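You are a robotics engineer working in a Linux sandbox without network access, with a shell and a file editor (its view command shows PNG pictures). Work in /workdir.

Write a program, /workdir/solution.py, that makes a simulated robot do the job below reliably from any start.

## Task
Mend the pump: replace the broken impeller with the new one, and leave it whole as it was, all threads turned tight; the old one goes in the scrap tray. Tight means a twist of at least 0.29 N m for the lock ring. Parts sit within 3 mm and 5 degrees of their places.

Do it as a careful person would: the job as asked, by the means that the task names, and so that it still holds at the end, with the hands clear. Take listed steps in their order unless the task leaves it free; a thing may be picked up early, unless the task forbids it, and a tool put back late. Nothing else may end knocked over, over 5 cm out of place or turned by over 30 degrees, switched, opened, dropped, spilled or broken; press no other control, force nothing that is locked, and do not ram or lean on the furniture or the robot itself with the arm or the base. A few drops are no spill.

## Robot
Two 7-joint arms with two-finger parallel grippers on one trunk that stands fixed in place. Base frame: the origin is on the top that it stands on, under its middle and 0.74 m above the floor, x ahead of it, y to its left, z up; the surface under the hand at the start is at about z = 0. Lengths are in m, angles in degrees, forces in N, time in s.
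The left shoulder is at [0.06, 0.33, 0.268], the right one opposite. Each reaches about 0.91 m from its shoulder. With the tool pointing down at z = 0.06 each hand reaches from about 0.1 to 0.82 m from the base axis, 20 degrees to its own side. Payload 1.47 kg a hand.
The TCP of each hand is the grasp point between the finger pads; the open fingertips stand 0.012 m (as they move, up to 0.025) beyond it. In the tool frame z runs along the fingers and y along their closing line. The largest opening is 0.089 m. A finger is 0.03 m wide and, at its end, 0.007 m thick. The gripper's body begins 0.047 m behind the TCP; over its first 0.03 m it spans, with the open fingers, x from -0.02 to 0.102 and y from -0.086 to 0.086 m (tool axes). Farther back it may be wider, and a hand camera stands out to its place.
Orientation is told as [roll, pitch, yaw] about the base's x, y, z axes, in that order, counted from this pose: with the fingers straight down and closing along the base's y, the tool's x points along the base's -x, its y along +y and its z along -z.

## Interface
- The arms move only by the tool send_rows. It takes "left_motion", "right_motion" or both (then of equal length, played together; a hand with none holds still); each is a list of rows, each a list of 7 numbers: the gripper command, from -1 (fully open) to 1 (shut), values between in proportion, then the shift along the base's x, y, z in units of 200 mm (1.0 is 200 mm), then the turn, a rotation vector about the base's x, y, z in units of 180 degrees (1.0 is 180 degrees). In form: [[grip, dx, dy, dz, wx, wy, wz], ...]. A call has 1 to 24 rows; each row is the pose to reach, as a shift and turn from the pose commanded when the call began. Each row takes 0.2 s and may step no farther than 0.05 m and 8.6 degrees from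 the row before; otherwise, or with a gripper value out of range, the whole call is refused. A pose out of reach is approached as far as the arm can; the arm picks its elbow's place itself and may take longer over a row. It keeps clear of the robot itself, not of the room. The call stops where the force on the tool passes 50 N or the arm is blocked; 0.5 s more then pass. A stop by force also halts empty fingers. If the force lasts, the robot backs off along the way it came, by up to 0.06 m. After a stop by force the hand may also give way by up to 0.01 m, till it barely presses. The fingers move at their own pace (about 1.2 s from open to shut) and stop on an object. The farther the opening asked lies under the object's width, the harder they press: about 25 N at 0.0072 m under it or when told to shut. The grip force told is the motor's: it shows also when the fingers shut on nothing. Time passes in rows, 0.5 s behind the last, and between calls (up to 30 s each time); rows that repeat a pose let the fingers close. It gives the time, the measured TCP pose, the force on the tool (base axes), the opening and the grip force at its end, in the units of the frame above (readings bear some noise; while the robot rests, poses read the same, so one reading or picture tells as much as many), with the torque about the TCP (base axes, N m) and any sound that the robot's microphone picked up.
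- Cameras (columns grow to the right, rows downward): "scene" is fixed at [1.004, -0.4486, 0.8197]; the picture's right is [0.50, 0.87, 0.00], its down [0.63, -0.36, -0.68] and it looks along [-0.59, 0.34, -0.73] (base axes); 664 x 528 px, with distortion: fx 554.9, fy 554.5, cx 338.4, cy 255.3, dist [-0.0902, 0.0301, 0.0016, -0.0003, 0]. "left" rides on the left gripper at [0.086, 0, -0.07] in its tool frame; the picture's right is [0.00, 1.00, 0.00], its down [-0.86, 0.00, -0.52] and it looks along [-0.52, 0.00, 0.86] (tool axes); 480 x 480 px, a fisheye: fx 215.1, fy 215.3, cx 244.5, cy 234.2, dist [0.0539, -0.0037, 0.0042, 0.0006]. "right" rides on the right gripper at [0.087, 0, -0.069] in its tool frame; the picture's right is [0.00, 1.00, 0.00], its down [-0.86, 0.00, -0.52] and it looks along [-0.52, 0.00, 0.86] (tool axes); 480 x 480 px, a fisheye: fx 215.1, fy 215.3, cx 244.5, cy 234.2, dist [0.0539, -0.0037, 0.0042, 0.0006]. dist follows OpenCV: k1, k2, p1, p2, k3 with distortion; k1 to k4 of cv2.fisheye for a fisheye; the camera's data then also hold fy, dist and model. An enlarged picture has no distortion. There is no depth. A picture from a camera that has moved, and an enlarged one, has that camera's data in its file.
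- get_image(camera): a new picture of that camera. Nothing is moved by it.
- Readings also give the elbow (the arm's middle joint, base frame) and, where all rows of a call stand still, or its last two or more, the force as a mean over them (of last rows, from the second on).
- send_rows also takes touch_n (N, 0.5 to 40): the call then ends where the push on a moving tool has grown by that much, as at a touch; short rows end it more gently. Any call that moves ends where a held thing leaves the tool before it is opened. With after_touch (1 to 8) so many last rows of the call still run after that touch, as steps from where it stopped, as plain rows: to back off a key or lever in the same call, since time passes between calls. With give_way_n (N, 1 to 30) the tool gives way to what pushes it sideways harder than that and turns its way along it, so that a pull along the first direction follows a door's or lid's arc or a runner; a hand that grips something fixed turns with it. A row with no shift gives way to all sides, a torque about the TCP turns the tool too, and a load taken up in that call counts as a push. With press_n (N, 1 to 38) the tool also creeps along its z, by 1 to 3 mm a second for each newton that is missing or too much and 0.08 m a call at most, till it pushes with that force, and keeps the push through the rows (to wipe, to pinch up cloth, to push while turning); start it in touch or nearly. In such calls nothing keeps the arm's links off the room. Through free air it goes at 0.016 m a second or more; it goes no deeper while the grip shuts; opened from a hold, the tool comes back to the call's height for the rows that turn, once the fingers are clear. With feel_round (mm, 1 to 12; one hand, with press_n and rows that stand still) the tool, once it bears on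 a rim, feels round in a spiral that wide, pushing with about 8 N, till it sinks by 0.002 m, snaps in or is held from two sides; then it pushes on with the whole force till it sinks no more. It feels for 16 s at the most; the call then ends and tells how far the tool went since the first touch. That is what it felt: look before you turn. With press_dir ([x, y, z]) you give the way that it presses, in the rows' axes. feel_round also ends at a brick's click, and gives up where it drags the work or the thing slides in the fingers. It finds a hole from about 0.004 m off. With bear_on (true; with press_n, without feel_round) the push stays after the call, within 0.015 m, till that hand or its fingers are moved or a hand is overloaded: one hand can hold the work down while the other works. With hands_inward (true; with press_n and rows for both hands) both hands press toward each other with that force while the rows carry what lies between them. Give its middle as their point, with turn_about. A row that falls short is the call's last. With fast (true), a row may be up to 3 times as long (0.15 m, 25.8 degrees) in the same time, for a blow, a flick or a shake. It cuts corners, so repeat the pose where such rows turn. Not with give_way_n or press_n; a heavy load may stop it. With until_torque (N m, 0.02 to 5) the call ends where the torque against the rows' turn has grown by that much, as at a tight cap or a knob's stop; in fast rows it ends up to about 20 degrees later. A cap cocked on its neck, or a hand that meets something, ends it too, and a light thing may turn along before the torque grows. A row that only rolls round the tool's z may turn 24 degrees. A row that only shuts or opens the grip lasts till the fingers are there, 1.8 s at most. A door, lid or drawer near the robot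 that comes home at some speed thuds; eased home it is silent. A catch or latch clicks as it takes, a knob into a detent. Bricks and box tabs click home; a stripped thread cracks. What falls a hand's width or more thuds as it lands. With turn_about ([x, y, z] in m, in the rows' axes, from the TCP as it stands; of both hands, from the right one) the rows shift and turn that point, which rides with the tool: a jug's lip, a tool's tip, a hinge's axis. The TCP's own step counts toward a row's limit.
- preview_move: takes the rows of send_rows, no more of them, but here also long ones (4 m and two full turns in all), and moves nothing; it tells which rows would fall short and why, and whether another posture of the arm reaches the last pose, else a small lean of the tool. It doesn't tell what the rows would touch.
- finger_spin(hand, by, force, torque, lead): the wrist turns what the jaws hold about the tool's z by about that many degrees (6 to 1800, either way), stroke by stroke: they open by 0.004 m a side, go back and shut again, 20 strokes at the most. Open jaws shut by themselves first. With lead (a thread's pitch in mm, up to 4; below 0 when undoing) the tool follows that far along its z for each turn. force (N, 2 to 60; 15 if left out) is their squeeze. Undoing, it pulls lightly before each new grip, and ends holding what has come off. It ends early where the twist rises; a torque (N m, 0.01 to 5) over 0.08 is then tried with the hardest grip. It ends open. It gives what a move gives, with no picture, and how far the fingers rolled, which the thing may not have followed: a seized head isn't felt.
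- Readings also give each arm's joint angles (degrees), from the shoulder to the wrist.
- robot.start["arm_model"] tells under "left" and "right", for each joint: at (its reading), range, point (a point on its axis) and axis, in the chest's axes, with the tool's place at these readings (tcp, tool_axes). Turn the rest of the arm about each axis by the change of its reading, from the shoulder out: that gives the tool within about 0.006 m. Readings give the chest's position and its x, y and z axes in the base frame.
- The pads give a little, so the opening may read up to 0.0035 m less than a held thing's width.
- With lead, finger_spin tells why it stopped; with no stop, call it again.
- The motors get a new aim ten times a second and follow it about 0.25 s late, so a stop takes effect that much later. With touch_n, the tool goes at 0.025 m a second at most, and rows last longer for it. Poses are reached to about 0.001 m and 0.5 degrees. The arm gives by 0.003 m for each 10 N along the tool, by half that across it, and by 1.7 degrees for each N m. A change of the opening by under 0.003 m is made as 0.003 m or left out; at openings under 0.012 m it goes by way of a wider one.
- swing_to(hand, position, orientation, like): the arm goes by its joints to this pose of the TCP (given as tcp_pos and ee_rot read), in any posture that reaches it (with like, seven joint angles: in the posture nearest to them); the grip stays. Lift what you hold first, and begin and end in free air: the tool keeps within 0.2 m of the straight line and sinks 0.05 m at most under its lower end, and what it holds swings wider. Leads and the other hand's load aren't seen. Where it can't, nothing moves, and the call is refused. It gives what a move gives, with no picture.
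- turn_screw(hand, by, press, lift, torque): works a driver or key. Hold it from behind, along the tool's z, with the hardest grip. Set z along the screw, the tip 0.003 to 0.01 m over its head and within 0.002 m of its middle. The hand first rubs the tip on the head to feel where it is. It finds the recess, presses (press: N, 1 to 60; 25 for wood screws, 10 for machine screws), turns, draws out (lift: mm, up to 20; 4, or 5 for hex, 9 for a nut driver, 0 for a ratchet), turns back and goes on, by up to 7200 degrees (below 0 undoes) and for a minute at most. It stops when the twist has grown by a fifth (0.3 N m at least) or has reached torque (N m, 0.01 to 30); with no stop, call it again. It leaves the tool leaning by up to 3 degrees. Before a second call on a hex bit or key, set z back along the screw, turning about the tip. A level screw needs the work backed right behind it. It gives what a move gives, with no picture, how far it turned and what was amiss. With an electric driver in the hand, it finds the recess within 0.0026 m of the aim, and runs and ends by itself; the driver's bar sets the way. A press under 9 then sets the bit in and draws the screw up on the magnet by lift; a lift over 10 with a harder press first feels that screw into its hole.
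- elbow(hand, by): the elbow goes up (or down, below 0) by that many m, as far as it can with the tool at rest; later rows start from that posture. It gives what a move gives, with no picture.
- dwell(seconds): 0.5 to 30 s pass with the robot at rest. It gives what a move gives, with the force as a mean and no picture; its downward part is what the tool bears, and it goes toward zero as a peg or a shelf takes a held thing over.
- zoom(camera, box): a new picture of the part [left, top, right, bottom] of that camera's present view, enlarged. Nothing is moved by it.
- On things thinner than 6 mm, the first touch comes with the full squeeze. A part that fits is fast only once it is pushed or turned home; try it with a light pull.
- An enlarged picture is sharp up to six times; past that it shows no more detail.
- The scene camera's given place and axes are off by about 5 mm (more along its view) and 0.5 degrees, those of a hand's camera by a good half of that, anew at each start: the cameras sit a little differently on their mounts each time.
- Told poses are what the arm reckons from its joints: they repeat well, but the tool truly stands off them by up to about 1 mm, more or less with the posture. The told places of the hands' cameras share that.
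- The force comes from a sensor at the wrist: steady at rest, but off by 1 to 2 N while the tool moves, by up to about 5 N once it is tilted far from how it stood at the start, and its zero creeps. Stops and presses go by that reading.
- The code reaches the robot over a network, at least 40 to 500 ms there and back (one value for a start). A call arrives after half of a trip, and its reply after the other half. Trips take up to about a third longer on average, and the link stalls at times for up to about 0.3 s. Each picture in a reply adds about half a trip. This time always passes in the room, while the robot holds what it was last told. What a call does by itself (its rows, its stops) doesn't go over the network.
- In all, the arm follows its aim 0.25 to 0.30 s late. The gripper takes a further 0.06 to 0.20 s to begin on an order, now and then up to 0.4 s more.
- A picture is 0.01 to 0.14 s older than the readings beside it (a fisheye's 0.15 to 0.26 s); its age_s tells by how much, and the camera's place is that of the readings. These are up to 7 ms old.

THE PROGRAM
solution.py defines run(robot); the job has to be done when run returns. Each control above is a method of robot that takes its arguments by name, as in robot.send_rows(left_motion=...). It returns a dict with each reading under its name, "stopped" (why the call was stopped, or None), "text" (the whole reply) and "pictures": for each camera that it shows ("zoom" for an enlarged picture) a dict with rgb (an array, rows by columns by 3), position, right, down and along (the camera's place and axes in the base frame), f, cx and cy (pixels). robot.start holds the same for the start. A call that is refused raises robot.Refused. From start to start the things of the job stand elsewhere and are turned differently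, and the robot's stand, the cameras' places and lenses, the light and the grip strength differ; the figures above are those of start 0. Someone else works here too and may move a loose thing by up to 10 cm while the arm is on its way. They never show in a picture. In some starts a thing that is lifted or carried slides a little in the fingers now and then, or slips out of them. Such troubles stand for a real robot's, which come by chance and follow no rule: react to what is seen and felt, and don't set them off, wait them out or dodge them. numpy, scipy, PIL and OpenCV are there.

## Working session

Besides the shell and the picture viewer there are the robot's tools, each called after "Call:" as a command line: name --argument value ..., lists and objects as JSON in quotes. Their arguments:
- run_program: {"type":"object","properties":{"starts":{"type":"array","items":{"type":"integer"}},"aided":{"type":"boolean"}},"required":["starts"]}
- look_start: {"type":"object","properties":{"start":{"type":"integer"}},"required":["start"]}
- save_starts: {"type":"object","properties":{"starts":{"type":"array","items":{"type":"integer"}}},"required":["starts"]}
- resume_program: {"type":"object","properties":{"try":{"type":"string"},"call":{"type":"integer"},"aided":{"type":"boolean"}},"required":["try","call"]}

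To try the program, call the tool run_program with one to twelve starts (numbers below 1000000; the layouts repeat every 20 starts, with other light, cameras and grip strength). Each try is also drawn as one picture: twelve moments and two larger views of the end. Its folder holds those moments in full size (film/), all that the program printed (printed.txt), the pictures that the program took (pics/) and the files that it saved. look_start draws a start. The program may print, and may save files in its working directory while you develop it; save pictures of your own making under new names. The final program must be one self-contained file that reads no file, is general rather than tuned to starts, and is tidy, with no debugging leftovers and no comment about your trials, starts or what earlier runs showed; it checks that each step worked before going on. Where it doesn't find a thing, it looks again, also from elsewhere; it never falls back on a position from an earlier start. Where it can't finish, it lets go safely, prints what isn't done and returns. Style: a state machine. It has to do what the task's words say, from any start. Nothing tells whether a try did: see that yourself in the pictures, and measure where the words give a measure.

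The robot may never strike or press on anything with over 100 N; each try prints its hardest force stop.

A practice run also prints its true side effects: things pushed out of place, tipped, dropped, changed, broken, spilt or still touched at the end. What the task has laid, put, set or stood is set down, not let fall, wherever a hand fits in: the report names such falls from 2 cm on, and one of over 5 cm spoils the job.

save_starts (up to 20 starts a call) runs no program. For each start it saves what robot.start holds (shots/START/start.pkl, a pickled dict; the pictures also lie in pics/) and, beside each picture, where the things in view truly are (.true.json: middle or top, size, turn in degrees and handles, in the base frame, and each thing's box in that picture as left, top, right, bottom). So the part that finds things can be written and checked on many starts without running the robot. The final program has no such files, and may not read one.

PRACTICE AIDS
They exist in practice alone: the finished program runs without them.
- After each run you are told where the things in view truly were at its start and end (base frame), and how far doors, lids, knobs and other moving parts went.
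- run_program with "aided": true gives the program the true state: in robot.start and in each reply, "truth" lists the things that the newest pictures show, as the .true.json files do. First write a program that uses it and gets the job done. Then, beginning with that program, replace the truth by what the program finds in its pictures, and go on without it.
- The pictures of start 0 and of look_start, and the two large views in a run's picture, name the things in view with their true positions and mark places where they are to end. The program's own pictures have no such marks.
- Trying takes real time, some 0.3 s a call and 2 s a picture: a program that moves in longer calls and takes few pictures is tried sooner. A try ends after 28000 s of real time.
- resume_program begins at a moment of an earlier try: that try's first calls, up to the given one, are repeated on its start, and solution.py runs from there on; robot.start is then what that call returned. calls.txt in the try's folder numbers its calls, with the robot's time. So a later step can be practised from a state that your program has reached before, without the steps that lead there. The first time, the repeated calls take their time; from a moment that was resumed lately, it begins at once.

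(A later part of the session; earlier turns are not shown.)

Call:
run_program --starts '[18,0,1,9,3,7,13,15]' --aided true

```text
start 18: the program ran to its end; ended at 722 s after 500 calls; force stops 0; side effects: none; picture: runs/029_start18/film.png
truly, at the start (base frame, m): new impeller middle [0.151, -0.056, 0.035], turned -148.0 degrees; pump cover middle [0.275, 0.1, 0.108], turned -90.0 degrees; lock ring middle [0.275, 0.1, 0.089], turned -90.0 degrees; broken impeller middle [0.275, 0.1, 0.075], turned -90.0 degrees; pump scrap top [0.275, 0.37, 0.004], turned -90.0 degrees; leaflet middle [0.577, 0.07, 0.133], turned -102.0 degrees; impeller holder middle [0.24, -0.09, 0.009], turned -90.0 degrees
truly, at the end (base frame, m): pump cover middle [0.275, 0.1, 0.108], turned -139.0 degrees; lock ring middle [0.275, 0.1, 0.089], turned -2.0 degrees; broken impeller middle [0.278, 0.361, 0.039], turned -125.0 degrees; pump scrap top [0.275, 0.37, 0.004], turned -90.0 degrees; impeller holder middle [0.24, -0.09, 0.009], turned -90.0 degrees; leaflet middle [0.577, 0.07, 0.133], turned -102.0 degrees; scrap tray middle [0.275, 0.37, 0.015], turned -90.0 degrees
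The pump is mended; its lock ring was turned tight with 0.67 N m.
{'grasp': 7, 'set_down': 2, 'insert': 4, 'screw_on': 5, 'recover': 1, 'back_off': 1} MB 211 cpu 26

start 0: the program ran to its end; ended at 1044 s after 581 calls; force stops 0; side effects: none; picture: runs/029_start0/film.png
truly, at the start (base frame, m): new impeller middle [0.673, -0.264, 0.035], turned -25.0 degrees; pump cover middle [0.55, -0.075, 0.108], turned 0.0 degrees; lock ring middle [0.55, -0.075, 0.089], turned 0.0 degrees; pump scrap top [0.28, -0.075, 0.004], turned 0.0 degrees; leaflet middle [0.534, 0.17, 0.133], turned 4.0 degrees; scrap tray middle [0.28, -0.075, 0.015], turned 0.0 degrees; impeller holder middle [0.623, -0.22, 0.009], turned -15.0 degrees
truly, at the end (base frame, m): new impeller middle [0.55, -0.074, 0.075], turned -2.0 degrees; pump cover middle [0.55, -0.075, 0.108], turned -41.0 degrees; lock ring middle [0.55, -0.075, 0.089], turned 119.0 degrees; broken impeller middle [0.289, -0.072, 0.02], turned 99.0 degrees; pump scrap top [0.28, -0.073, 0.004], turned 1.0 degrees; leaflet middle [0.534, 0.17, 0.133], turned 4.0 degrees; impeller holder middle [0.623, -0.22, 0.009], turned -15.0 degrees; scrap tray middle [0.28, -0.073, 0.015], turned 1.0 degrees
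The pump is mended; its lock ring was turned tight with 0.47 N m.
{'grasp': 9, 'set_down': 2, 'insert': 4, 'screw_on': 5, 'recover': 3, 'back_off': 4} MB 222 cpu 56

start 1: the program ran to its end; ended at 908 s after 624 calls; force stops 0; side effects: none; picture: runs/029_start1/film.png
truly, at the start (base frame, m): new impeller middle [0.38, -0.03, 0.035], turned 90.0 degrees; pump cover middle [0.45, 0.075, 0.108], turned -180.0 degrees; lock ring middle [0.45, 0.075, 0.089], turned -180.0 degrees; pump scrap top [0.72, 0.075, 0.004], turned -180.0 degrees; leaflet middle [0.59, -0.211, 0.133], turned 173.0 degrees; impeller holder middle [0.26, 0.11, 0.009], turned -180.0 degrees
truly, at the end (base frame, m): pump cover middle [0.45, 0.075, 0.108], turned -43.0 degrees; lock ring middle [0.45, 0.075, 0.089], turned -104.0 degrees; broken impeller middle [0.71, 0.085, 0.02], turned 75.0 degrees; pump scrap top [0.721, 0.077, 0.004], turned 179.0 degrees; impeller holder middle [0.26, 0.11, 0.009], turned -180.0 degrees; leaflet middle [0.59, -0.211, 0.133], turned 173.0 degrees; scrap tray middle [0.721, 0.077, 0.015], turned 179.0 degrees
The pump is mended; its lock ring was turned tight with 0.57 N m.
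{'grasp': 9, 'set_down': 4, 'insert': 3, 'screw_on': 5, 'recover': 2, 'back_off': 2} MB 216 cpu 33

start 9: the program ran to its end; ended at 608 s after 293 calls; force stops 0; side effects: pump ring on the floor; picture: runs/029_start9/film.png
truly, at the start (base frame, m): new impeller middle [0.439, -0.04, 0.035], turned -122.0 degrees; pump cover middle [0.55, -0.075, 0.108], turned 0.0 degrees; lock ring middle [0.55, -0.075, 0.089], turned 0.0 degrees; pump scrap top [0.28, -0.075, 0.004], turned 0.0 degrees; scrap tray middle [0.28, -0.075, 0.015], turned 0.0 degrees; leaflet middle [0.677, 0.205, 0.133], turned -14.0 degrees
truly, at the end (base frame, m): new impeller middle [0.439, -0.04, 0.035], turned -122.0 degrees; pump cover middle [0.549, -0.074, 0.108], turned 2.0 degrees; pump scrap top [0.28, -0.075, 0.004], turned 0.0 degrees; scrap tray middle [0.28, -0.075, 0.015], turned 0.0 degrees
Stopped: the lock ring is nowhere to be seen. Not done: the lock ring off the pump; the cover off the pump; the broken impeller in the scrap tray; the new impeller in its place on the pump; the cover in its place on the pump; the lock ring in its place on the pump; the lock ring turned tight.
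{'grasp': 1, 'set_down': 1, 'recover': 1, 'back_off': 1} MB 227 cpu 297

start 3: the program ran to its end; ended at 599 s after 634 calls; force stops 0; side effects: none; picture: runs/029_start3/film.png
truly, at the start (base frame, m): new impeller middle [0.34, 0.059, 0.035], turned 92.0 degrees; pump cover middle [0.275, 0.15, 0.108], turned -90.0 degrees; lock ring middle [0.275, 0.15, 0.089], turned -90.0 degrees; pump scrap top [0.275, 0.42, 0.004], turned -90.0 degrees; scrap tray middle [0.275, 0.42, 0.015], turned -90.0 degrees; leaflet middle [0.54, 0.147, 0.133], turned -75.0 degrees; impeller holder middle [0.24, -0.04, 0.009], turned -90.0 degrees
truly, at the end (base frame, m): 
Stopped: too many tries to back off. Not done: the lock ring in its place on the pump; the lock ring turned tight.
{'grasp': 8, 'set_down': 2, 'insert': 3, 'recover': 3, 'back_off': 28} MB 210 cpu 41

start 7: the program ran to its end; ended at 837 s after 625 calls; force stops 0; side effects: none; picture: runs/029_start7/film.png
truly, at the start (base frame, m): new impeller middle [0.486, 0.115, 0.039], turned 131.0 degrees; pump cover middle [0.55, 0.075, 0.108], turned 180.0 degrees; lock ring middle [0.55, 0.075, 0.089], turned 180.0 degrees; pump scrap top [0.82, 0.075, 0.004], turned 180.0 degrees; impeller holder middle [0.36, 0.11, 0.009], turned 180.0 degrees; leaflet middle [0.667, -0.222, 0.133], turned -175.0 degrees
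truly, at the end (base frame, m): pump cover middle [0.55, 0.074, 0.108], turned -61.0 degrees; lock ring middle [0.55, 0.075, 0.089], turned -61.0 degrees; broken impeller middle [0.814, 0.079, 0.039], turned -81.0 degrees; pump scrap top [0.82, 0.075, 0.004], turned 180.0 degrees; impeller holder middle [0.36, 0.11, 0.009], turned 180.0 degrees; leaflet middle [0.667, -0.222, 0.133], turned -175.0 degrees; scrap tray middle [0.82, 0.075, 0.015], turned 180.0 degrees
The pump is mended; its lock ring was turned tight with 0.51 N m.
{'grasp': 9, 'set_down': 4, 'insert': 4, 'screw_on': 5, 'recover': 3, 'back_off': 4} MB 214 cpu 48

start 13: the program ran to its end; ended at 909 s after 567 calls; force stops 0; side effects: none; picture: runs/029_start13/film.png
truly, at the start (base frame, m): new impeller middle [0.315, 0.131, 0.035], turned 42.0 degrees; pump cover middle [0.225, 0.05, 0.108], turned -90.0 degrees; lock ring middle [0.225, 0.05, 0.089], turned -90.0 degrees; broken impeller middle [0.225, 0.05, 0.075], turned -90.0 degrees; pump scrap top [0.225, 0.32, 0.004], turned -90.0 degrees; leaflet middle [0.591, 0.115, 0.133], turned -84.0 degrees; scrap tray middle [0.225, 0.32, 0.015], turned -90.0 degrees
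truly, at the end (base frame, m): pump cover middle [0.224, 0.05, 0.108], turned 177.0 degrees; lock ring middle [0.225, 0.05, 0.089], turned 7.0 degrees; impeller holder middle [0.19, -0.14, 0.009], turned -90.0 degrees; scrap tray middle [0.225, 0.32, 0.015], turned -90.0 degrees; leaflet middle [0.591, 0.115, 0.133], turned -84.0 degrees
The pump is mended; its lock ring was turned tight with 0.49 N m.
{'grasp': 8, 'set_down': 4, 'insert': 3, 'screw_on': 5, 'recover': 1, 'back_off': 1} MB 218 cpu 42

start 15: the program ran to its end; ended at 757 s after 543 calls; force stops 0; side effects: none; picture: runs/029_start15/film.png
truly, at the start (base frame, m): new impeller middle [0.092, 0.018, 0.035], turned -5.0 degrees; pump cover middle [0.225, 0.0, 0.108], turned -90.0 degrees; lock ring middle [0.225, 0.0, 0.089], turned -90.0 degrees; broken impeller middle [0.225, 0.0, 0.075], turned -90.0 degrees; pump scrap top [0.225, 0.27, 0.004], turned -90.0 degrees; leaflet middle [0.586, 0.038, 0.133], turned -94.0 degrees; scrap tray middle [0.225, 0.27, 0.015], turned -90.0 degrees; impeller holder middle [0.19, -0.19, 0.009], turned -90.0 degrees
truly, at the end (base frame, m): pump cover middle [0.225, 0.0, 0.108], turned -151.0 degrees; lock ring middle [0.225, 0.0, 0.089], turned 8.0 degrees; broken impeller middle [0.231, 0.261, 0.039], turned 11.0 degrees; pump scrap top [0.225, 0.27, 0.004], turned -90.0 degrees; impeller holder middle [0.19, -0.19, 0.009], turned -90.0 degrees; scrap tray middle [0.225, 0.27, 0.015], turned -90.0 degrees; leaflet middle [0.586, 0.038, 0.133], turned -94.0 degrees
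The pump is mended; its lock ring was turned tight with 0.60 N m.
{'grasp': 8, 'set_down': 3, 'insert': 4, 'screw_on': 5, 'recover': 1, 'back_off': 1} MB 210 cpu 38
```

```bash
cd /workdir && python3 brief.py 029_start{18,0,1,9,3,7,13,15}; grep -n "EXC\|REFUSED" runs/029_start3/log.txt | head -8
```

```text
== 029_start18
 survey measure_pump take_stock
   65 [6] #11 lock sc0.95 [274, 100, 87] t1/0 e2: l(0,0,0,0,0) set_down
  215 [5] #15 cover sc0.87 [274, 99, 110] t0/0 e3: l(0,0,0,0,0) set_down UNWIND
  276 [4] #19 broken sc0.98 [274, 100, 73] t0/0 e2: l(0,30,0,0,0) scrap
  335 [3] #23 new sc0.95 [151, -56, 34] t0/0 e1: l(0,0,0,0,0) insert
  401 [2] #29 cover sc0.88 [361, -40, 25] t0/0 e2: l(0,0,0,0,0) insert DROP
  460 [2] #35 cover sc0.85 [319, -253, 24] t0/0 e1: l(0,0,0,0,0) insert
  528 [1] #41 lock sc0.90 [379, 210, 6] t2/0 e5: l(0,0,0,0,0) insert tighten check finish
== 029_start0
 survey measure_pump take_stock UNWIND
   81 [6] #10 lock sc0.97 [549, -75, 88] t0/0 e2: UNWIND r(0,0,0,0,0) set_down
  265 [5] #14 cover sc0.89 [549, -75, 110] t0/0 e2: r(0,0,0,0,0) set_down DROP
  318 [4] #17 broken sc0.91 [548, -75, 73] t0/0 e3: r(0,-30,0,0,0) scrap DROP
  370 [4] #20 broken sc0.72 [548, -72, 114] t2/41 e23: r(0,30,0,0,0)
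  403 [4] #23 broken sc0.92 [565, -74, 98] t41/41 e1: UNWIND r(1,180,-22,0,0.009) scrap
  491 [3] #29 new sc0.95 [671, -264, 34] t0/0 e2: r(0,0,0,0,0) insert
  572 [2] #35 cover sc0.92 [448, -152, 25] t0/0 e2: r(0,60,0,0,0) insert feel UNWIND
  658 [1] #41 lock sc0.93 [478, -201, 6] t1/0 e4: r(0,0,0,0,0) insert DROP
  737 [1] #47 lock sc0.97 [446, -268, 8] t0/0 e4: r(0,0,0,0,0) insert feel UNWIND UNWIND UNWIND UNWIND tighten check finish
== 029_start1
 survey measure_pump take_stock
   60 [6] #10 lock sc0.97 [448, 75, 87] t1/0 e3: l(0,0,0,0,0) set_down
  215 [5] #14 cover sc0.88 [448, 74, 110] t0/0 e3: l(0,0,0,0,0) set_down DROP
  270 [4] #19 broken sc0.95 [448, 75, 73] t0/0 e2: l(0,-90,-22,0,0) scrap HIGH DROP UNWIND
  334 [4] #23 broken sc0.91 [572, 126, 16] t77/77 e3: l(1,0,0,0,0) scrap
  398 [3] #29 new sc0.94 [378, -30, 34] t0/0 e2: l(0,0,0,0,0) insert
  471 [2] #35 cover sc0.99 [642, 351, 18] t105/105 e1: UNWIND l(1,0,0,25,0) set_down
  545 [2] #40 cover sc0.95 [328, -30, 19] t106/106 e2: l(1,0,-50,0,0) set_down
  604 [2] #45 cover sc0.94 [281, -17, 23] t0/0 e1: UNWIND l(0,0,0,0,0) insert
  683 [1] #51 lock sc0.93 [447, 210, 6] t1/0 e6: l(0,0,0,0,0) insert feel tighten check finish
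== 029_start9
 survey measure_pump take_stock UNWIND
   65 [6] #10 lock sc0.96 [548, -75, 89] t1/0 e2: r(0,0,0,0,0) set_down DROP STUCKlocate:927
== 029_start3
 survey measure_pump take_stock
   56 [6] #10 lock sc0.98 [276, 150, 87] t1/0 e2: l(0,0,0,0,0) set_down DROP
  201 [5] #15 cover sc0.89 [276, 150, 110] t0/0 e2: l(0,0,0,0,0) set_down
  252 [4] #19 broken sc0.89 [275, 150, 74] t0/0 e1: l(0,-30,0,0,0) scrap DROP
  301 [4] #23 broken sc0.89 [279, 135, 98] t44/0 e28: l(1,180,-22,0,0.009) scrap
  369 [3] #30 new sc0.93 [341, 59, 35] t0/0 e1: l(0,0,0,0,0) insert
  431 [2] #36 cover sc0.85 [400, -50, 25] t0/0 e250: l(0,0,0,0,0) insert DROP
  471 [2] #40 cover sc0.88 [374, -7, 24] t0/0 e203: l(0,0,0,0,0) insert
  528 [1] #46 lock sc0.93 [198, 113, 9] t179/179 e4: l(0,120,-50,0,0) REACH BLOCKEDlift:999 REACH BLOCKEDback_off:1150 REACH BLOCKEDback_off:1150 REACH BLOCKEDback_off:1150 REACH BLOCKEDback_off:1150 REACH BLOCKEDback_off:1150 REACH BLOCKEDback_off:1150 REACH BLOCKEDback_off:1150 REACH BLOCKEDback_off:1150 REACH BLOCKEDback_off:1150 REACH BLOCKEDback_off:1150 REACH BLOCKEDback_off:1150 REACH BLOCKEDback_off:1150 REACH BLOCKEDback_off:1150 REACH BLOCKEDback_off:1150 REACH BLOCKEDback_off:1150 REACH BLOCKEDback_off:1150 REACH BLOCKEDback_off:1150 REACH BLOCKEDback_off:1150 REACH BLOCKEDback_off:1150 REACH BLOCKEDback_off:1150 REACH BLOCKEDback_off:1150 REACH BLOCKEDback_off:1150 REACH BLOCKEDback_off:1150 REACH BLOCKEDback_off:1150 set_down REACH UNWIND REACH BLOCKEDlet_go:1079
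== 029_start7
 survey LEANT HIT BLOCKEDsurvey:889 LEANT survey LEANT LEANT LEANT measure_pump take_stock UNWIND
   68 [6] #11 lock sc0.98 [549, 74, 87] t1/0 e2: l(0,0,0,0,0) set_down DROP UNWIND
  208 [5] #14 cover sc0.88 [550, 72, 110] t0/0 e2: l(0,0,0,0,0) set_down DROP
  259 [4] #19 broken sc0.96 [549, 74, 74] t0/0 e2: l(0,-90,-22,0,0) scrap
  317 [3] #23 new sc0.92 [485, 114, 37] t0/0 e2: UNWIND l(0,0,0,0,0) insert
  385 [2] #29 cover sc0.98 [649, 29, 18] t106/106 e1: l(1,0,0,0,0.009) set_down
  441 [2] #34 cover sc0.97 [490, 201, 18] t106/106 e0: UNWIND l(1,0,-50,0,0) set_down
  505 [2] #39 cover sc0.74 [433, -23, 25] t2/0 e4: l(0,0,0,0,0) insert UNWIND
  580 [1] #45 lock sc0.91 [608, 167, 6] t0/0 e4: l(0,60,0,0,0) insert DROP
  642 [1] #51 lock sc0.94 [625, 270, 7] t0/0 e6: l(0,0,0,0,0) insert feel tighten check finish
== 029_start13
 survey measure_pump take_stock
   71 [6] #12 lock sc0.98 [224, 50, 87] t1/0 e2: l(0,0,0,0,0) set_down HIGH
  234 [5] #16 cover sc0.90 [224, 49, 110] t0/0 e2: l(0,0,0,0,0) set_down DROP
  315 [4] #25 broken sc0.98 [224, 50, 73] t0/0 e2: l(0,-30,0,0,0) scrap
  383 [3] #30 new sc0.89 [332, 105, 14] t78/77 e2: l(1,0,-50,0,0) set_down
  456 [3] #35 new sc0.81 [370, 188, 34] t0/0 e1: l(0,0,0,0,0) insert
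  531 [2] #41 cover sc0.91 [200, 358, 30] t0/0 e3: l(0,120,-22,0,0) set_down
  598 [2] #46 cover sc0.98 [348, 120, 24] t0/0 e1: l(0,0,0,0,0) insert
  673 [1] #52 lock sc0.93 [349, 0, 6] t0/0 e4: l(0,0,0,0,0) insert feel tighten check finish
== 029_start15
 survey measure_pump take_stock
   57 [6] #10 lock sc0.98 [226, 1, 88] t0/0 e2: l(0,0,0,0,0) set_down
  201 [5] #14 cover sc0.89 [227, 1, 110] t0/0 e3: l(0,0,0,0,0) set_down HIGH
  259 [4] #18 broken sc0.96 [226, 2, 73] t0/0 e3: l(0,-90,0,0,0) scrap
  315 [3] #22 new sc0.88 [94, 19, 35] t0/0 e2: l(0,-30,-22,0,0) set_down
  364 [3] #27 new sc0.90 [350, -101, 35] t0/0 e1: l(0,0,0,0,0) insert
  431 [2] #33 cover sc0.87 [350, 140, 25] t0/0 e2: l(0,0,0,0,0) insert DROP
  500 [2] #39 cover sc0.91 [297, 54, 25] t0/0 e3: l(0,60,0,0,0) insert
  568 [1] #45 lock sc0.93 [361, 23, 6] t0/0 e4: l(0,0,0,0,0) insert tighten check finish
33:   EXC Slipped  ['set_down:1030', 'travel:1665']
76:   EXC Slipped  ['scrap:1044', 'travel:1665']
150:   EXC Slipped  ['insert:1055', 'travel:1665']
187:   EXC Blocked  ['lift:999', 'move:1175']
190:   EXC Blocked  ['back_off:1150', 'rise:1207', 'move:1175']
193:   EXC Blocked  ['back_off:1150', 'rise:1207', 'move:1175']
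196:   EXC Blocked  ['back_off:1150', 'rise:1207', 'move:1175']
199:   EXC Blocked  ['back_off:1150', 'rise:1207', 'move:1175']
```

View /workdir/runs/029_start3/film.png

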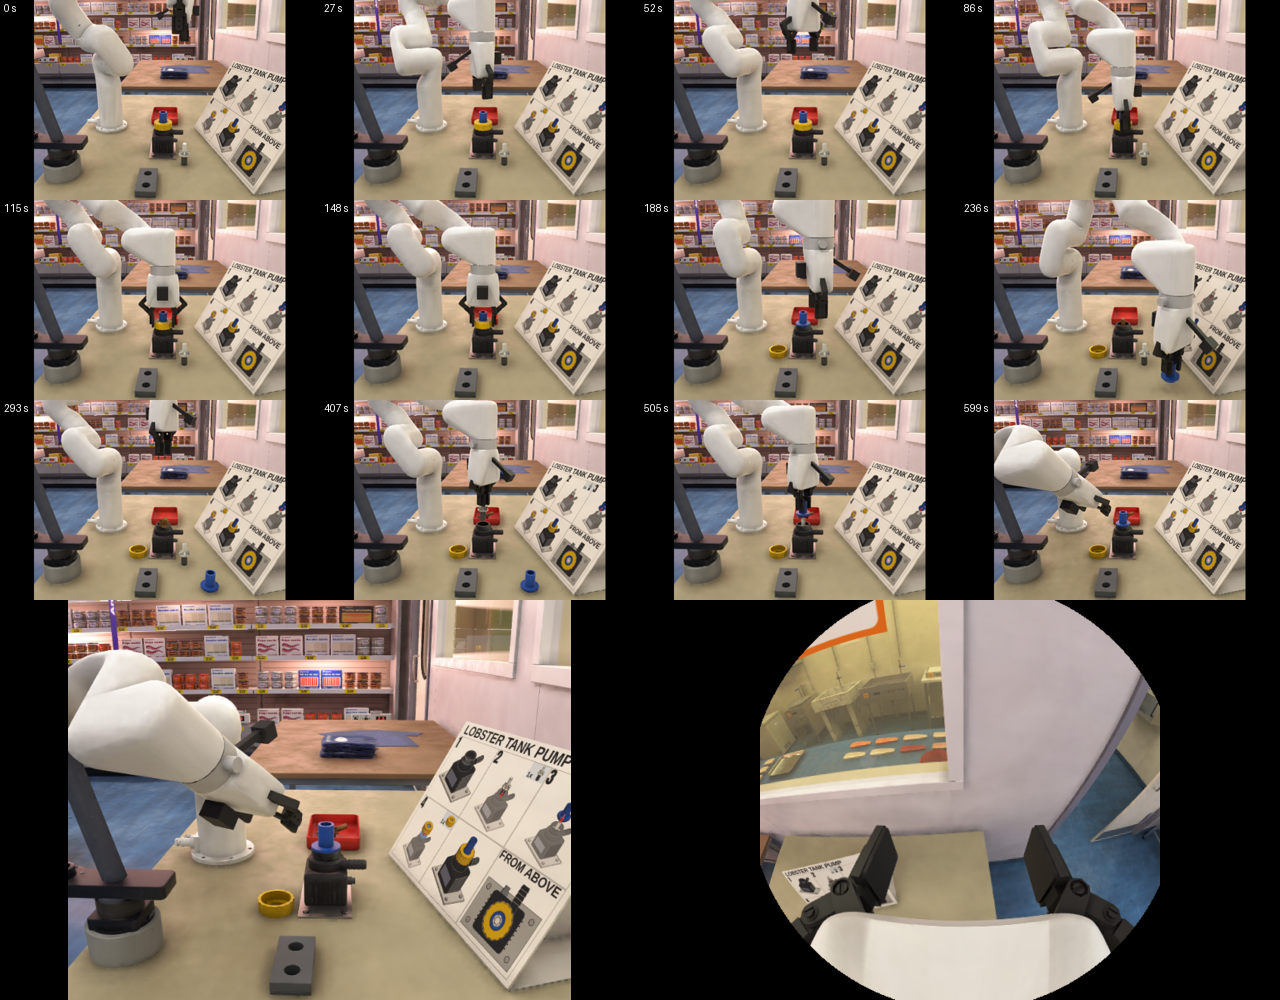

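```bash
cd /workdir && head -30 runs/029_start7/log.txt | cut -c1-420; echo; grep -B3 -A1 UNWOUND runs/029_start0/log.txt | cut -c1-220 | head -70
```

```text
   0.0 SURVEY [6] left tcp [324.1 220.5 359.4] tw -157 gap 0.0887 j [61, -42, -24, 127, -16, 92, -138]
    fit#0 closed pump left n1 sc 0.98 mid [552.   69.6  90. ] tilt 0.2 ERR [ 2.  -5.4  1. ] ttilt 0 (0.9s)
      ! 6.7 [0.3907, -0.1896, 0.4625] [-0.4, 0.2, 0.0] [-0.03, -0.07, -0.02] ['the right forearm leant on something, up to 24 N', 'stops so far: 1', 'stopped in row 5 (right hand): the arm was blocked; the commanded pose is now the measured one']
   EXC Blocked  ['survey:889', 'take_over:1218']
   6.7 BACK_OFF [6] left tcp [324.1 220.4 359.3] tw -157 gap 0.0887 j [61, -42, -24, 127, -16, 92, -138]
      ! 7.7 [0.3241, 0.2206, 0.3593] [0.1, 0.0, 0.1] [0.01, 0.0, 0.0] ['the right forearm leant on something, up to 9 N', 'stops so far: 1']
   7.7 SURVEY [6] left tcp [324.1 220.6 359.3] tw -157 gap 0.0887 j [61, -42, -24, 127, -16, 92, -138]
      ! 9.1 [0.3241, 0.2206, 0.3593] [-0.1, 0.0, 0.1] [0.0, -0.01, 0.0] ['the right forearm leant on something, up to 9 N', 'stops so far: 1']
    fit#1 closed pump left n1 sc 0.98 mid [552.2  69.3  89.8] tilt 0.2 ERR [ 2.2 -5.7  0.8] ttilt 0 (0.2s)
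      ! 10.3 [0.3907, -0.1897, 0.4624] [-0.2, 0.1, 0.0] [-0.01, -0.04, -0.01] ['the right forearm leant on something, up to 9 N', 'stops so far: 1']
      ! 11.8 [0.3906, -0.1901, 0.4628] [-0.1, 0.3, -0.2] [-0.04, -0.02, 0.0] ['the right forearm leant on something, up to 9 N', 'stops so far: 1']
  15.2 MEASURE_PUMP [6] left tcp [324.1 220.5 359.3] tw -157 gap 0.0887 j [61, -42, -24, 127, -16, 92, -138]
    fit#2 closed pump left n1 sc 0.96 mid [545.5  70.9  90.4] tilt 0.1 ERR [-4.5 -4.1  1.4] ttilt 0 (0.3s)
    fit#3 closed pump left n1 sc 0.97 mid [553.8  71.6  90.3] tilt 0.1 ERR [ 3.8 -3.4  1.3] ttilt 0 (0.2s)
    fit#4 closed pump left n1 sc 0.98 mid [545.8  71.3  90.7] tilt 0.1 ERR [-4.2 -3.7  1.7] ttilt 0 (0.1s)
    fit#5 closed pump left n1 sc 0.97 mid [549.5  78.   90.8] tilt 0.1 ERR [-0.5  3.   1.8] ttilt 0 (0.2s)
    fit#6 closed pump left n1 sc 0.98 mid [553.7  71.6  90.5] tilt 0.0 ERR [ 3.7 -3.4  1.5] ttilt 0 (0.3s)
    fit#7 closed pump left n1 sc 0.90 mid [553.6  71.8  90.5] tilt 0.2 ERR [ 3.6 -3.2  1.5] ttilt 0 (0.3s)
    fit#8 closed pump left n1 sc 0.92 mid [549.3  78.4  90.7] tilt 0.1 ERR [-0.7  3.4  1.7] ttilt 0 (0.1s)
    fit#9 closed pump left n1 sc 0.96 mid [545.6  71.5  90.7] tilt 0.0 ERR [-4.4 -3.5  1.7] ttilt 0 (0.1s)
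    calibrated 0.95 mid [549.5  73.7  88.9] tilt 0.0 ERR [-0.5 -1.3 -0.1] ttilt 0 [ 2.5 -2.9  0.4 -0.3  4.7 -8.5]
  52.2 TAKE_STOCK [6] left tcp [553.4  71.1 127.9] tw 120 gap 0.0887 j [83, 48, -72, 101, 49, 68, 89]
    unwind UNWOUND left [389.8  10.  420.2] [ 89.5  -1.2 -44.6  86.2  -0.9  94.6   0.7]
    fit#10 new impeller left n1 sc 0.81 mid [484.1 112.8  36.6] tilt 0.2 ERR [-1.9 -2.2 -2.4] ttilt 0 (0.1s)
  67.1 LOCATE [6] left tcp [549.6  73.6 329.6] tw -0 gap 0.0887 j [68, 22, -52, 81, 17, 86, -11]
    fit#11 lock ring left n1 sc 0.98 mid [549.3  73.7  87.3] tilt 0.7 ERR [-0.7 -1.3 -1.7] ttilt 0 (0.3s)
  68.2 GRASP [6] left tcp [549.6  73.6 329.6] tw -0 gap 0.0887 j [68, 22, -52, 81, 17, 86, -11]
    easiest 0 (0.0, np.float64(1.43)) first 1.43 max 1.4
    choose_grip left (0, 0, 0, 0, 0)
  90.9 UNSCREW [6] left tcp [549.6  74.8 102.3] tw -0 gap 0.0581 j [67, 32, -45, 106, 28, 54, -18]

    fit#8 closed pump right n1 sc 0.96 mid [550.5 -78.9  85.7] tilt 0.6 ERR [ 0.5 -3.9 -3.3] ttilt 0 (0.2s)
    calibrated 0.94 mid [549.4 -74.9  89. ] tilt 0.1 ERR [-0.6  0.1  0. ] ttilt 0 [-0.3  4.3 -0.8 -4.2  5.9 -1.1]
  58.5 TAKE_STOCK [6] right tcp [544.7 -74.3 127.9] tw -120 gap 0.0889 j [85, 46, -71, 104, 48, 67, 89]
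    unwind UNWOUND right [389.6  -9.4 420.4] [ 95.6  -1.4 -50.3  86.2  -1.4  94.5   1. ]
    fit#9 new impeller right n1 sc 0.78 mid [ 672.1 -264.3   33.8] tilt 0.2 ERR [-0.9 -0.3 -1.2] ttilt 0 (0.3s)
--
  76.3 LOCATE [6] right tcp [549.9 -75.5 329.3] tw -0 gap 0.0889 j [70, 23, -57, 80, 20, 87, -12]
    fit#10 lock ring right n1 sc 0.97 mid [548.8 -75.3  88.1] tilt 0.4 ERR [-1.2 -0.3 -0.9] ttilt 0 (0.2s)
  81.4 GRASP [6] right tcp [549.9 -75.5 329.3] tw -0 gap 0.0889 j [70, 23, -57, 80, 20, 87, -12]
    unwind UNWOUND right [390.2  -9.3 419.9] [ 93.2  -1.  -48.5  86.   -0.4  94.7   0.7]
    easiest 0 (0.0, np.float64(1.41)) first 1.41 max 1.4
--
    fit#23 broken impeller right n51 sc 0.59 mid [549.5 -79.8 110.3] tilt 3.4 ERR [-15.5  -4.8  11.3] ttilt 41 (0.8s)
    fit#23 broken impeller right n555 sc 0.92 mid [564.6 -74.   98.1] tilt 40.8 ERR [-0.4  1.  -0.9] ttilt 41 (5.8s)
 402.8 GRASP [4] right tcp [548.1 -71.7 329.7] tw -110 gap 0.031 j [75, 27, -64, 80, 24, 88, 95]
    unwind UNWOUND right [389.6  -9.5 419.8] [ 86.4  -1.2 -41.4  86.3  -1.1  94.4   0.7]
    easiest 37 (np.float64(7.8), np.float64(0.08)) first 0.17 max 1.6
--
 642.1 LOCATE [2] right tcp [550.5 -74.1 190.5] tw 1 gap 0.0425 j [79, 31, -62, 100, 30, 67, -20]
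    fit#40 cover right n1 sc 0.89 mid [549.4 -74.7 109.2] tilt 0.3 ERR [0.4 0.3 1.2] ttilt 0 (0.3s)
 643.2 LOCATE [1] right tcp [550.6 -74.2 190.2] tw 1 gap 0.0425 j [79, 31, -62, 100, 30, 67, -20]
    unwind UNWOUND right [389.5  -9.9 420.1] [ 85.5  -1.1 -40.6  86.2  -0.8  94.6   0.5]
    fit#41 lock ring right n1 sc 0.93 mid [ 477.7 -200.7    6.5] tilt 1.2 ERR [-2.3 -0.7 -3.5] ttilt 0 (0.4s)
--
    fit#53 lock ring right n1 sc 0.88 mid [549.6 -74.6  94.7] tilt 0.4 ERR [-0.4  0.4 -0.3] ttilt 0 (0.2s)
    ring_height 5.66
 855.1 SCREW_ON [0] right tcp [550.3 -75.5 107.3] tw -130 gap 0.0576 j [79, 42, -62, 104, 43, 61, 103]
    unwind UNWOUND right [390.2  -9.5 419.8] [ 91.1  -1.4 -46.1  86.4  -0.9  94.3   0.6]
    fit#54 lock ring right n1 sc 0.90 mid [549.6 -75.   93.6] tilt 0.5 ERR [-0.4  0.  -0.4] ttilt 0 (0.2s)
    ring_height 4.58
 892.5 SCREW_ON [0] right tcp [550.1 -76.3 107.5] tw -130 gap 0.0562 j [83, 49, -70, 104, 51, 66, 98]
    unwind UNWOUND right [389.9  -9.8 419.7] [ 87.4  -1.1 -42.5  86.2  -0.8  94.5   0.5]
    fit#55 lock ring right n1 sc 0.87 mid [549.5 -74.7  92. ] tilt 0.2 ERR [-0.5  0.3 -0. ] ttilt 0 (0.2s)
    ring_height 2.98
 930.3 SCREW_ON [0] right tcp [550.1 -75.7 106.8] tw -130 gap 0.0576 j [82, 48, -69, 103, 50, 66, 98]
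    unwind UNWOUND right [390.  -10.1 420.2] [ 85.3  -1.2 -40.6  86.3  -0.7  94.5   0.5]
    fit#56 lock ring right n1 sc 0.86 mid [549.5 -74.8  90.6] tilt 0.4 ERR [-0.5  0.2 -0.4] ttilt 0 (0.2s)
    ring_height 1.56
 983.7 SCREW_ON [0] right tcp [550.  -75.4 105. ] tw -130 gap 0.0576 j [83, 48, -69, 104, 50, 65, 98]
    unwind UNWOUND right [390.   -9.6 420.1] [ 73.1  -1.  -28.5  86.2  -0.5  94.5   0.6]
    fit#57 lock ring right n1 sc 0.91 mid [549.6 -74.8  89.2] tilt 0.4 ERR [-0.4  0.2  0.2] ttilt 0 (0.2s)
```

```bash
cd /workdir && sed -n 165,196p runs/029_start3/log.txt | cut -c1-420; tail -22 runs/029_start3/log.txt | cut -c1-300; echo; sed -n 25,60p runs/029_start9/log.txt | cut -c1-250
```

```text
        foot [  0.1  -0.  120.5]
    fit#44 cover left n1 sc 0.96 mid [275.6 149.5 143.5] tilt 0.4 ERR [ 0.6 -0.5 35.5] ttilt 0 (0.2s)
    measure_grip True [-0.5 -0.2 46.2] -0.1
        foot [  0.5  -0.2 107.2]
        foot [  0.2   0.  102.7]
        foot [ 0.1  0.  99.2]
        foot [-0.1  0.3 95.8]
        foot [ 0.1 -0.1 92.8]
        foot [ 0.2  0.1 85.4]
      ! 518.7 [0.2759, 0.1492, 0.1316] [0.3, 0.5, 0.0] [-0.06, 0.06, 0.0] ["stopped in row 8 (left hand): the force on the tool changed by as much as was asked; the commanded pose now lies on the row's line, as far along as th"]
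 518.7 LET_GO [2] left tcp [275.9 149.2 131.6] tw 0 gap 0.0244 j [15, -33, 26, 161, 18, 50, -13] held [-0.5 -0.2 46.2] ang -0.1
 522.9 LOCATE [2] left tcp [275.4 149.  190.3] tw 1 gap 0.0424 j [15, -40, 23, 155, 16, 63, -13]
    fit#45 cover left n1 sc 0.91 mid [276.  149.7 108.8] tilt 0.1 ERR [ 1.  -0.3  0.8] ttilt 0 (0.2s)
 523.7 LOCATE [1] left tcp [275.3 149.1 190.1] tw 1 gap 0.0424 j [15, -40, 23, 155, 16, 63, -13]
    fit#46 lock ring left n1 sc 0.93 mid [197.5 113.4   8.9] tilt 179.2 ERR [ 3.5  1.4 -2.1] ttilt 179 (0.2s)
 528.4 GRASP [1] left tcp [196.8 114.2 329.8] tw -0 gap 0.0424 j [26, -48, 20, 136, 15, 90, -19]
    easiest 7 (0.4, np.float64(6.79)) first 87.57 max 87.6
    choose_grip left (0, 120, -50, 0, 0)
    fit#47 lock ring left n1 sc 0.96 mid [198.2 112.4  10.2] tilt 179.7 ERR [ 4.2  0.4 -0.8] ttilt 179 (0.2s)
    fit#48 lock ring left n1 sc 0.94 mid [198.1 112.5  10. ] tilt 179.8 ERR [ 4.1  0.5 -1. ] ttilt 179 (0.3s)
 561.8 LIFT [1] left tcp [193.  101.9  27.3] tw 122 gap 0.058 j [-13, -94, 101, 135, 52, 89, 96]
      ! 566.8 [0.1923, 0.1017, 0.163] [0.3, 0.2, -0.9] [0.06, 0.01, 0.06] ["left hand out of reach, approached as far as the arm can: row 5 (row 5: the arm would meet the robot's body; short by 0.009 m and 0.0 degrees)"]
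   EXC Blocked  ['lift:999', 'move:1175']
 566.8 BACK_OFF [1] left tcp [192.3 101.7 163. ] tw 122 gap 0.058 j [-13, -89, 82, 135, 34, 96, 88] held [ 2.  -0.4 13.7] ang 130.5
      ! 567.6 [0.1924, 0.1018, 0.1628] [0.3, -0.1, -1.2] [0.12, -0.01, 0.07] ["left hand out of reach, approached as far as the arm can: row 1 (row 1: the arm would meet the robot's body; short by 0.009 m and 0.0 degrees)"]
   EXC Blocked  ['back_off:1150', 'rise:1207', 'move:1175']
 567.6 BACK_OFF [1] left tcp [192.4 101.8 162.8] tw 122 gap 0.058 j [-13, -89, 82, 135, 34, 96, 88] held [ 2.  -0.4 13.7] ang 130.5
      ! 568.4 [0.1924, 0.1018, 0.1628] [0.2, 0.1, -0.9] [0.07, -0.01, 0.06] ["left hand out of reach, approached as far as the arm can: row 1 (row 1: the arm would meet the robot's body; short by 0.009 m and 0.0 degrees)"]
   EXC Blocked  ['back_off:1150', 'rise:1207', 'move:1175']
 568.4 BACK_OFF [1] left tcp [192.4 101.8 162.8] tw 122 gap 0.058 j [-13, -89, 82, 135, 34, 96, 88] held [ 2.  -0.4 13.7] ang 130.5
      ! 569.2 [0.1924, 0.1018, 0.1628] [0.2, 0.2, -0.7] [0.03, 0.01, 0.06] ["left hand out of reach, approached as far as the arm can: row 1 (row 1: the arm would meet the robot's body; short by 0.009 m and 0.0 degrees)"]
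   EXC Blocked  ['back_off:1150', 'rise:1207', 'move:1175']
      preview: left hand would fall short: row 1 (row 1: the arm would meet the robot's body; short by 0.027 m and 0.0 degrees; another posture of the arm 
      preview: left hand would fall short: row 1 (row 1: the arm would meet the robot's body; short by 0.027 m and 0.0 degrees; another posture of the arm 
      preview: left hand would fall short: row 1, 6, 7, 8 (row 1: the arm would meet the robot's body; short by 0.027 m and 0.0 degrees; no clear posture r
      preview: left hand would fall short: row 1 (row 1: the arm would meet the robot's body; short by 0.027 m and 0.0 degrees; another posture of the arm 
      preview: left hand would fall short: row 1 (row 1: the arm would meet the robot's body; short by 0.027 m and 0.0 degrees; another posture of the arm 
      preview: left hand would fall short: row 1 (row 1: the arm would meet the robot's body; short by 0.027 m and 0.0 degrees; another posture of the arm 
      preview: left hand would fall short: row 1, 2 (row 1: the arm would meet the robot's body; short by 0.027 m and 0.0 degrees; another posture of the a
      preview: left hand would fall short: row 1 (row 1: the arm would meet the robot's body; short by 0.027 m and 0.0 degrees; another posture of the arm 
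      preview: left hand would fall short: row 1 (row 1: the arm would meet the robot's body; short by 0.027 m and 0.0 degrees; another posture of the arm 
      preview: left hand would fall short: row 1 (row 1: the arm would meet the robot's body; short by 0.027 m and 0.0 degrees; another posture of the arm 
      preview: left hand would fall short: row 1 (row 1: the arm would meet the robot's body; short by 0.027 m and 0.0 degrees; another posture of the arm 
      preview: left hand would fall short: row 1 (row 1: the arm would meet the robot's body; short by 0.027 m and 0.0 degrees; another posture of the arm 
      preview: left hand would fall short: row 1 (row 1: the arm would meet the robot's body; short by 0.027 m and 0.0 degrees; another posture of the arm 
      preview: left hand would fall short: row 1 (row 1: the arm would meet the robot's body; short by 0.027 m and 0.0 degrees; another posture of the arm 
      preview: left hand would fall short: row 1 (row 1: the arm would meet the robot's body; short by 0.027 m and 0.0 degrees; another posture of the arm 
    easiest None False first 0.0 max 146.8
      ! 597.2 [0.1924, 0.1018, 0.1628] [0.3, 0.0, -1.1] [0.09, 0.0, 0.07] ["left hand out of reach, approached as far as the arm can: row 1 (row 1: the arm would meet the robot's body; short by 0.029 m and 0.0 degrees)"]
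    unwind UNWOUND left [192.4 101.8 162.8] [-13.3 -89.4  81.5 134.9  33.6  96.4  88.2]
 597.2 LET_GO [1] left tcp [192.4 101.8 162.8] tw 122 gap 0.058 j [-13, -89, 82, 135, 34, 96, 88] held [ 2.  -0.4 13.7] ang 130.5
      ! 598.6 [0.1924, 0.1018, 0.1628] [0.3, 0.2, -0.7] [0.06, 0.0, 0.06] ['heard: thud']
      ! 599.4 [0.1924, 0.1018, 0.1628] [0.2, 0.2, -0.7] [0.06, -0.01, 0.04] ["left hand out of reach, approached as far as the arm can: row 1 (row 1: the arm would meet the robot's body; short by 0.008 m and 0.0 degrees)"]
   EXC Blocked  ['let_go:1079', 'move:1175']

 156.3 UNSCREW [6] right tcp [549.8 -74.7 108.6] tw 130 gap 0.0565 j [21, 24, 7, 107, -4, 50, -127]
 174.7 UNSCREW [6] right tcp [549.4 -74.7 110.2] tw 130 gap 0.058 j [21, 23, 8, 107, -4, 50, -128]
 176.2 LIFT [6] right tcp [548.9 -74.5 112.7] tw 130 gap 0.058 j [21, 23, 8, 107, -4, 50, -128]
 181.2 INSPECT [6] right tcp [548.7 -74.  190.6] tw 130 gap 0.058 j [20, 18, 9, 101, -3, 62, -128] held [ 0.3  0.1 24. ] ang -0.1
    fit#11 lock ring right n1 sc 0.90 mid [548.4 -73.8 177.6] tilt 0.6 ERR [-0.6  1.2  1.6] ttilt 0 (0.3s)
    measure_grip True [ 0.3  0.5 22.2] -0.5
 182.1 SET_DOWN [6] right tcp [548.6 -74.4 189.8] tw 130 gap 0.058 j [20, 18, 9, 101, -3, 62, -128] held [ 0.3  0.5 22.2] ang -0.5
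    easiest 1 (0.1, np.float64(0.01)) first 0.15 max 8.4
      ! 185.1 [0.5488, -0.1195, 0.1904] [0.0, -0.4, 0.2] [0.06, 0.01, -0.01] ['heard: thud']
      ! 187.3 [0.5484, -0.1189, 0.1897] [-0.7, -0.1, 0.0] [0.03, -0.12, 0.0] ['heard: thud, thud']
   DROP lock ring [ 548.4 -118.9  189.7]
   EXC Slipped  ['set_down:1030', 'travel:1665']
 187.3 RECOVER [6] right tcp [ 548.4 -118.9  189.7] tw 96 gap 0.0 j [20, 14, 4, 106, -1, 60, -96] held [ 0.3  0.5 22.2] ang -0.5
 189.9 BACK_OFF [6] right tcp [ 548.4 -118.9  189.7] tw 96 gap 0.0 j [20, 14, 4, 106, -1, 60, -96]
 192.0 LOCATE [6] right tcp [ 548.4 -118.9  189.6] tw 96 gap 0.0755 j [20, 14, 4, 106, -1, 60, -96]
    fit#12 lock ring right n1 sc 0.00 none truth [-1.382, -4.073, -0.711] 90 (0.2s)
    fit#12 lock ring right n53 sc 0.00 none truth [-1.382, -4.073, -0.711] 90 (0.9s)
    fit#12 lock ring right n558 sc 0.00 none truth [-1.382, -4.073, -0.711] 90 (7.1s)
    fit#13 lock ring right n1 sc 0.00 none truth [-2.539, -5.532, -0.711] 90 (0.2s)
    fit#13 lock ring right n53 sc 0.00 none truth [-2.539, -5.532, -0.711] 90 (1.0s)
    fit#13 lock ring right n558 sc 0.00 none truth [-2.539, -5.532, -0.711] 90 (7.9s)
    fit#14 lock ring right n1 sc 0.35 mid [675.2 197.7  11.4] tilt 2.3 ERR [3214.2 5729.7  722.4] ttilt 90 (0.2s)
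    fit#14 lock ring right n50 sc 0.39 mid [677.7 212.5  29.6] tilt 90.1 ERR [3216.7 5744.5  740.6] ttilt 90 (0.9s)
    fit#14 lock ring right n266 sc 0.48 mid [678.3 171.6  45.9] tilt 45.9 ERR [3217.3 5703.6  756.9] ttilt 90 (4.5s)
    fit#15 lock ring right n1 sc 0.00 none truth [-2.539, -5.532, -0.711] 90 (0.1s)
    fit#15 lock ring right n50 sc 0.52 mid [591.2 296.3  30.6] tilt 87.0 ERR [3130.2 5828.3  741.6] ttilt 90 (0.8s)
    fit#15 lock ring right n266 sc 0.62 mid [602.9 264.1  45.3] tilt 44.9 ERR [3141.9 5796.1  756.3] ttilt 90 (4.1s)
    fit#16 lock ring right n1 sc 0.00 none truth [-2.539, -5.532, -0.711] 90 (0.1s)
    fit#16 lock ring right n53 sc 0.00 none truth [-2.539, -5.532, -0.711] 90 (1.0s)
    fit#16 lock ring right n558 sc 0.00 none truth [-2.539, -5.532, -0.711] 90 (8.0s)
    fit#17 lock ring right n1 sc 0.38 mid [822.6 144.9   9.1] tilt 1.4 ERR [3361.6 5676.9  720.1] ttilt 90 (0.2s)
    fit#17 lock ring right n50 sc 0.50 mid [810.3 130.1  26.8] tilt 88.2 ERR [3349.3 5662.1  737.8] ttilt 90 (0.9s)
    fit#17 lock ring right n266 sc 0.81 mid [806.8 127.4  31.5] tilt 57.6 ERR [3345.8 5659.4  742.5] ttilt 90 (5.1s)
    fit#18 lock ring right n1 sc 0.57 mid [694.8 237.5   9.6] tilt 2.0 ERR [3233.8 5769.5  720.6] ttilt 90 (0.2s)
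    fit#18 lock ring right n50 sc 0.72 mid [693.3 244.   29.1] tilt 90.2 ERR [3232.3 5776.   740.1] ttilt 90 (0.8s)
    fit#18 lock ring right n266 sc 0.71 mid [697.5 244.6  16.7] tilt 13.6 ERR [3236.5 5776.6  727.7] ttilt 90 (4.5s)
```

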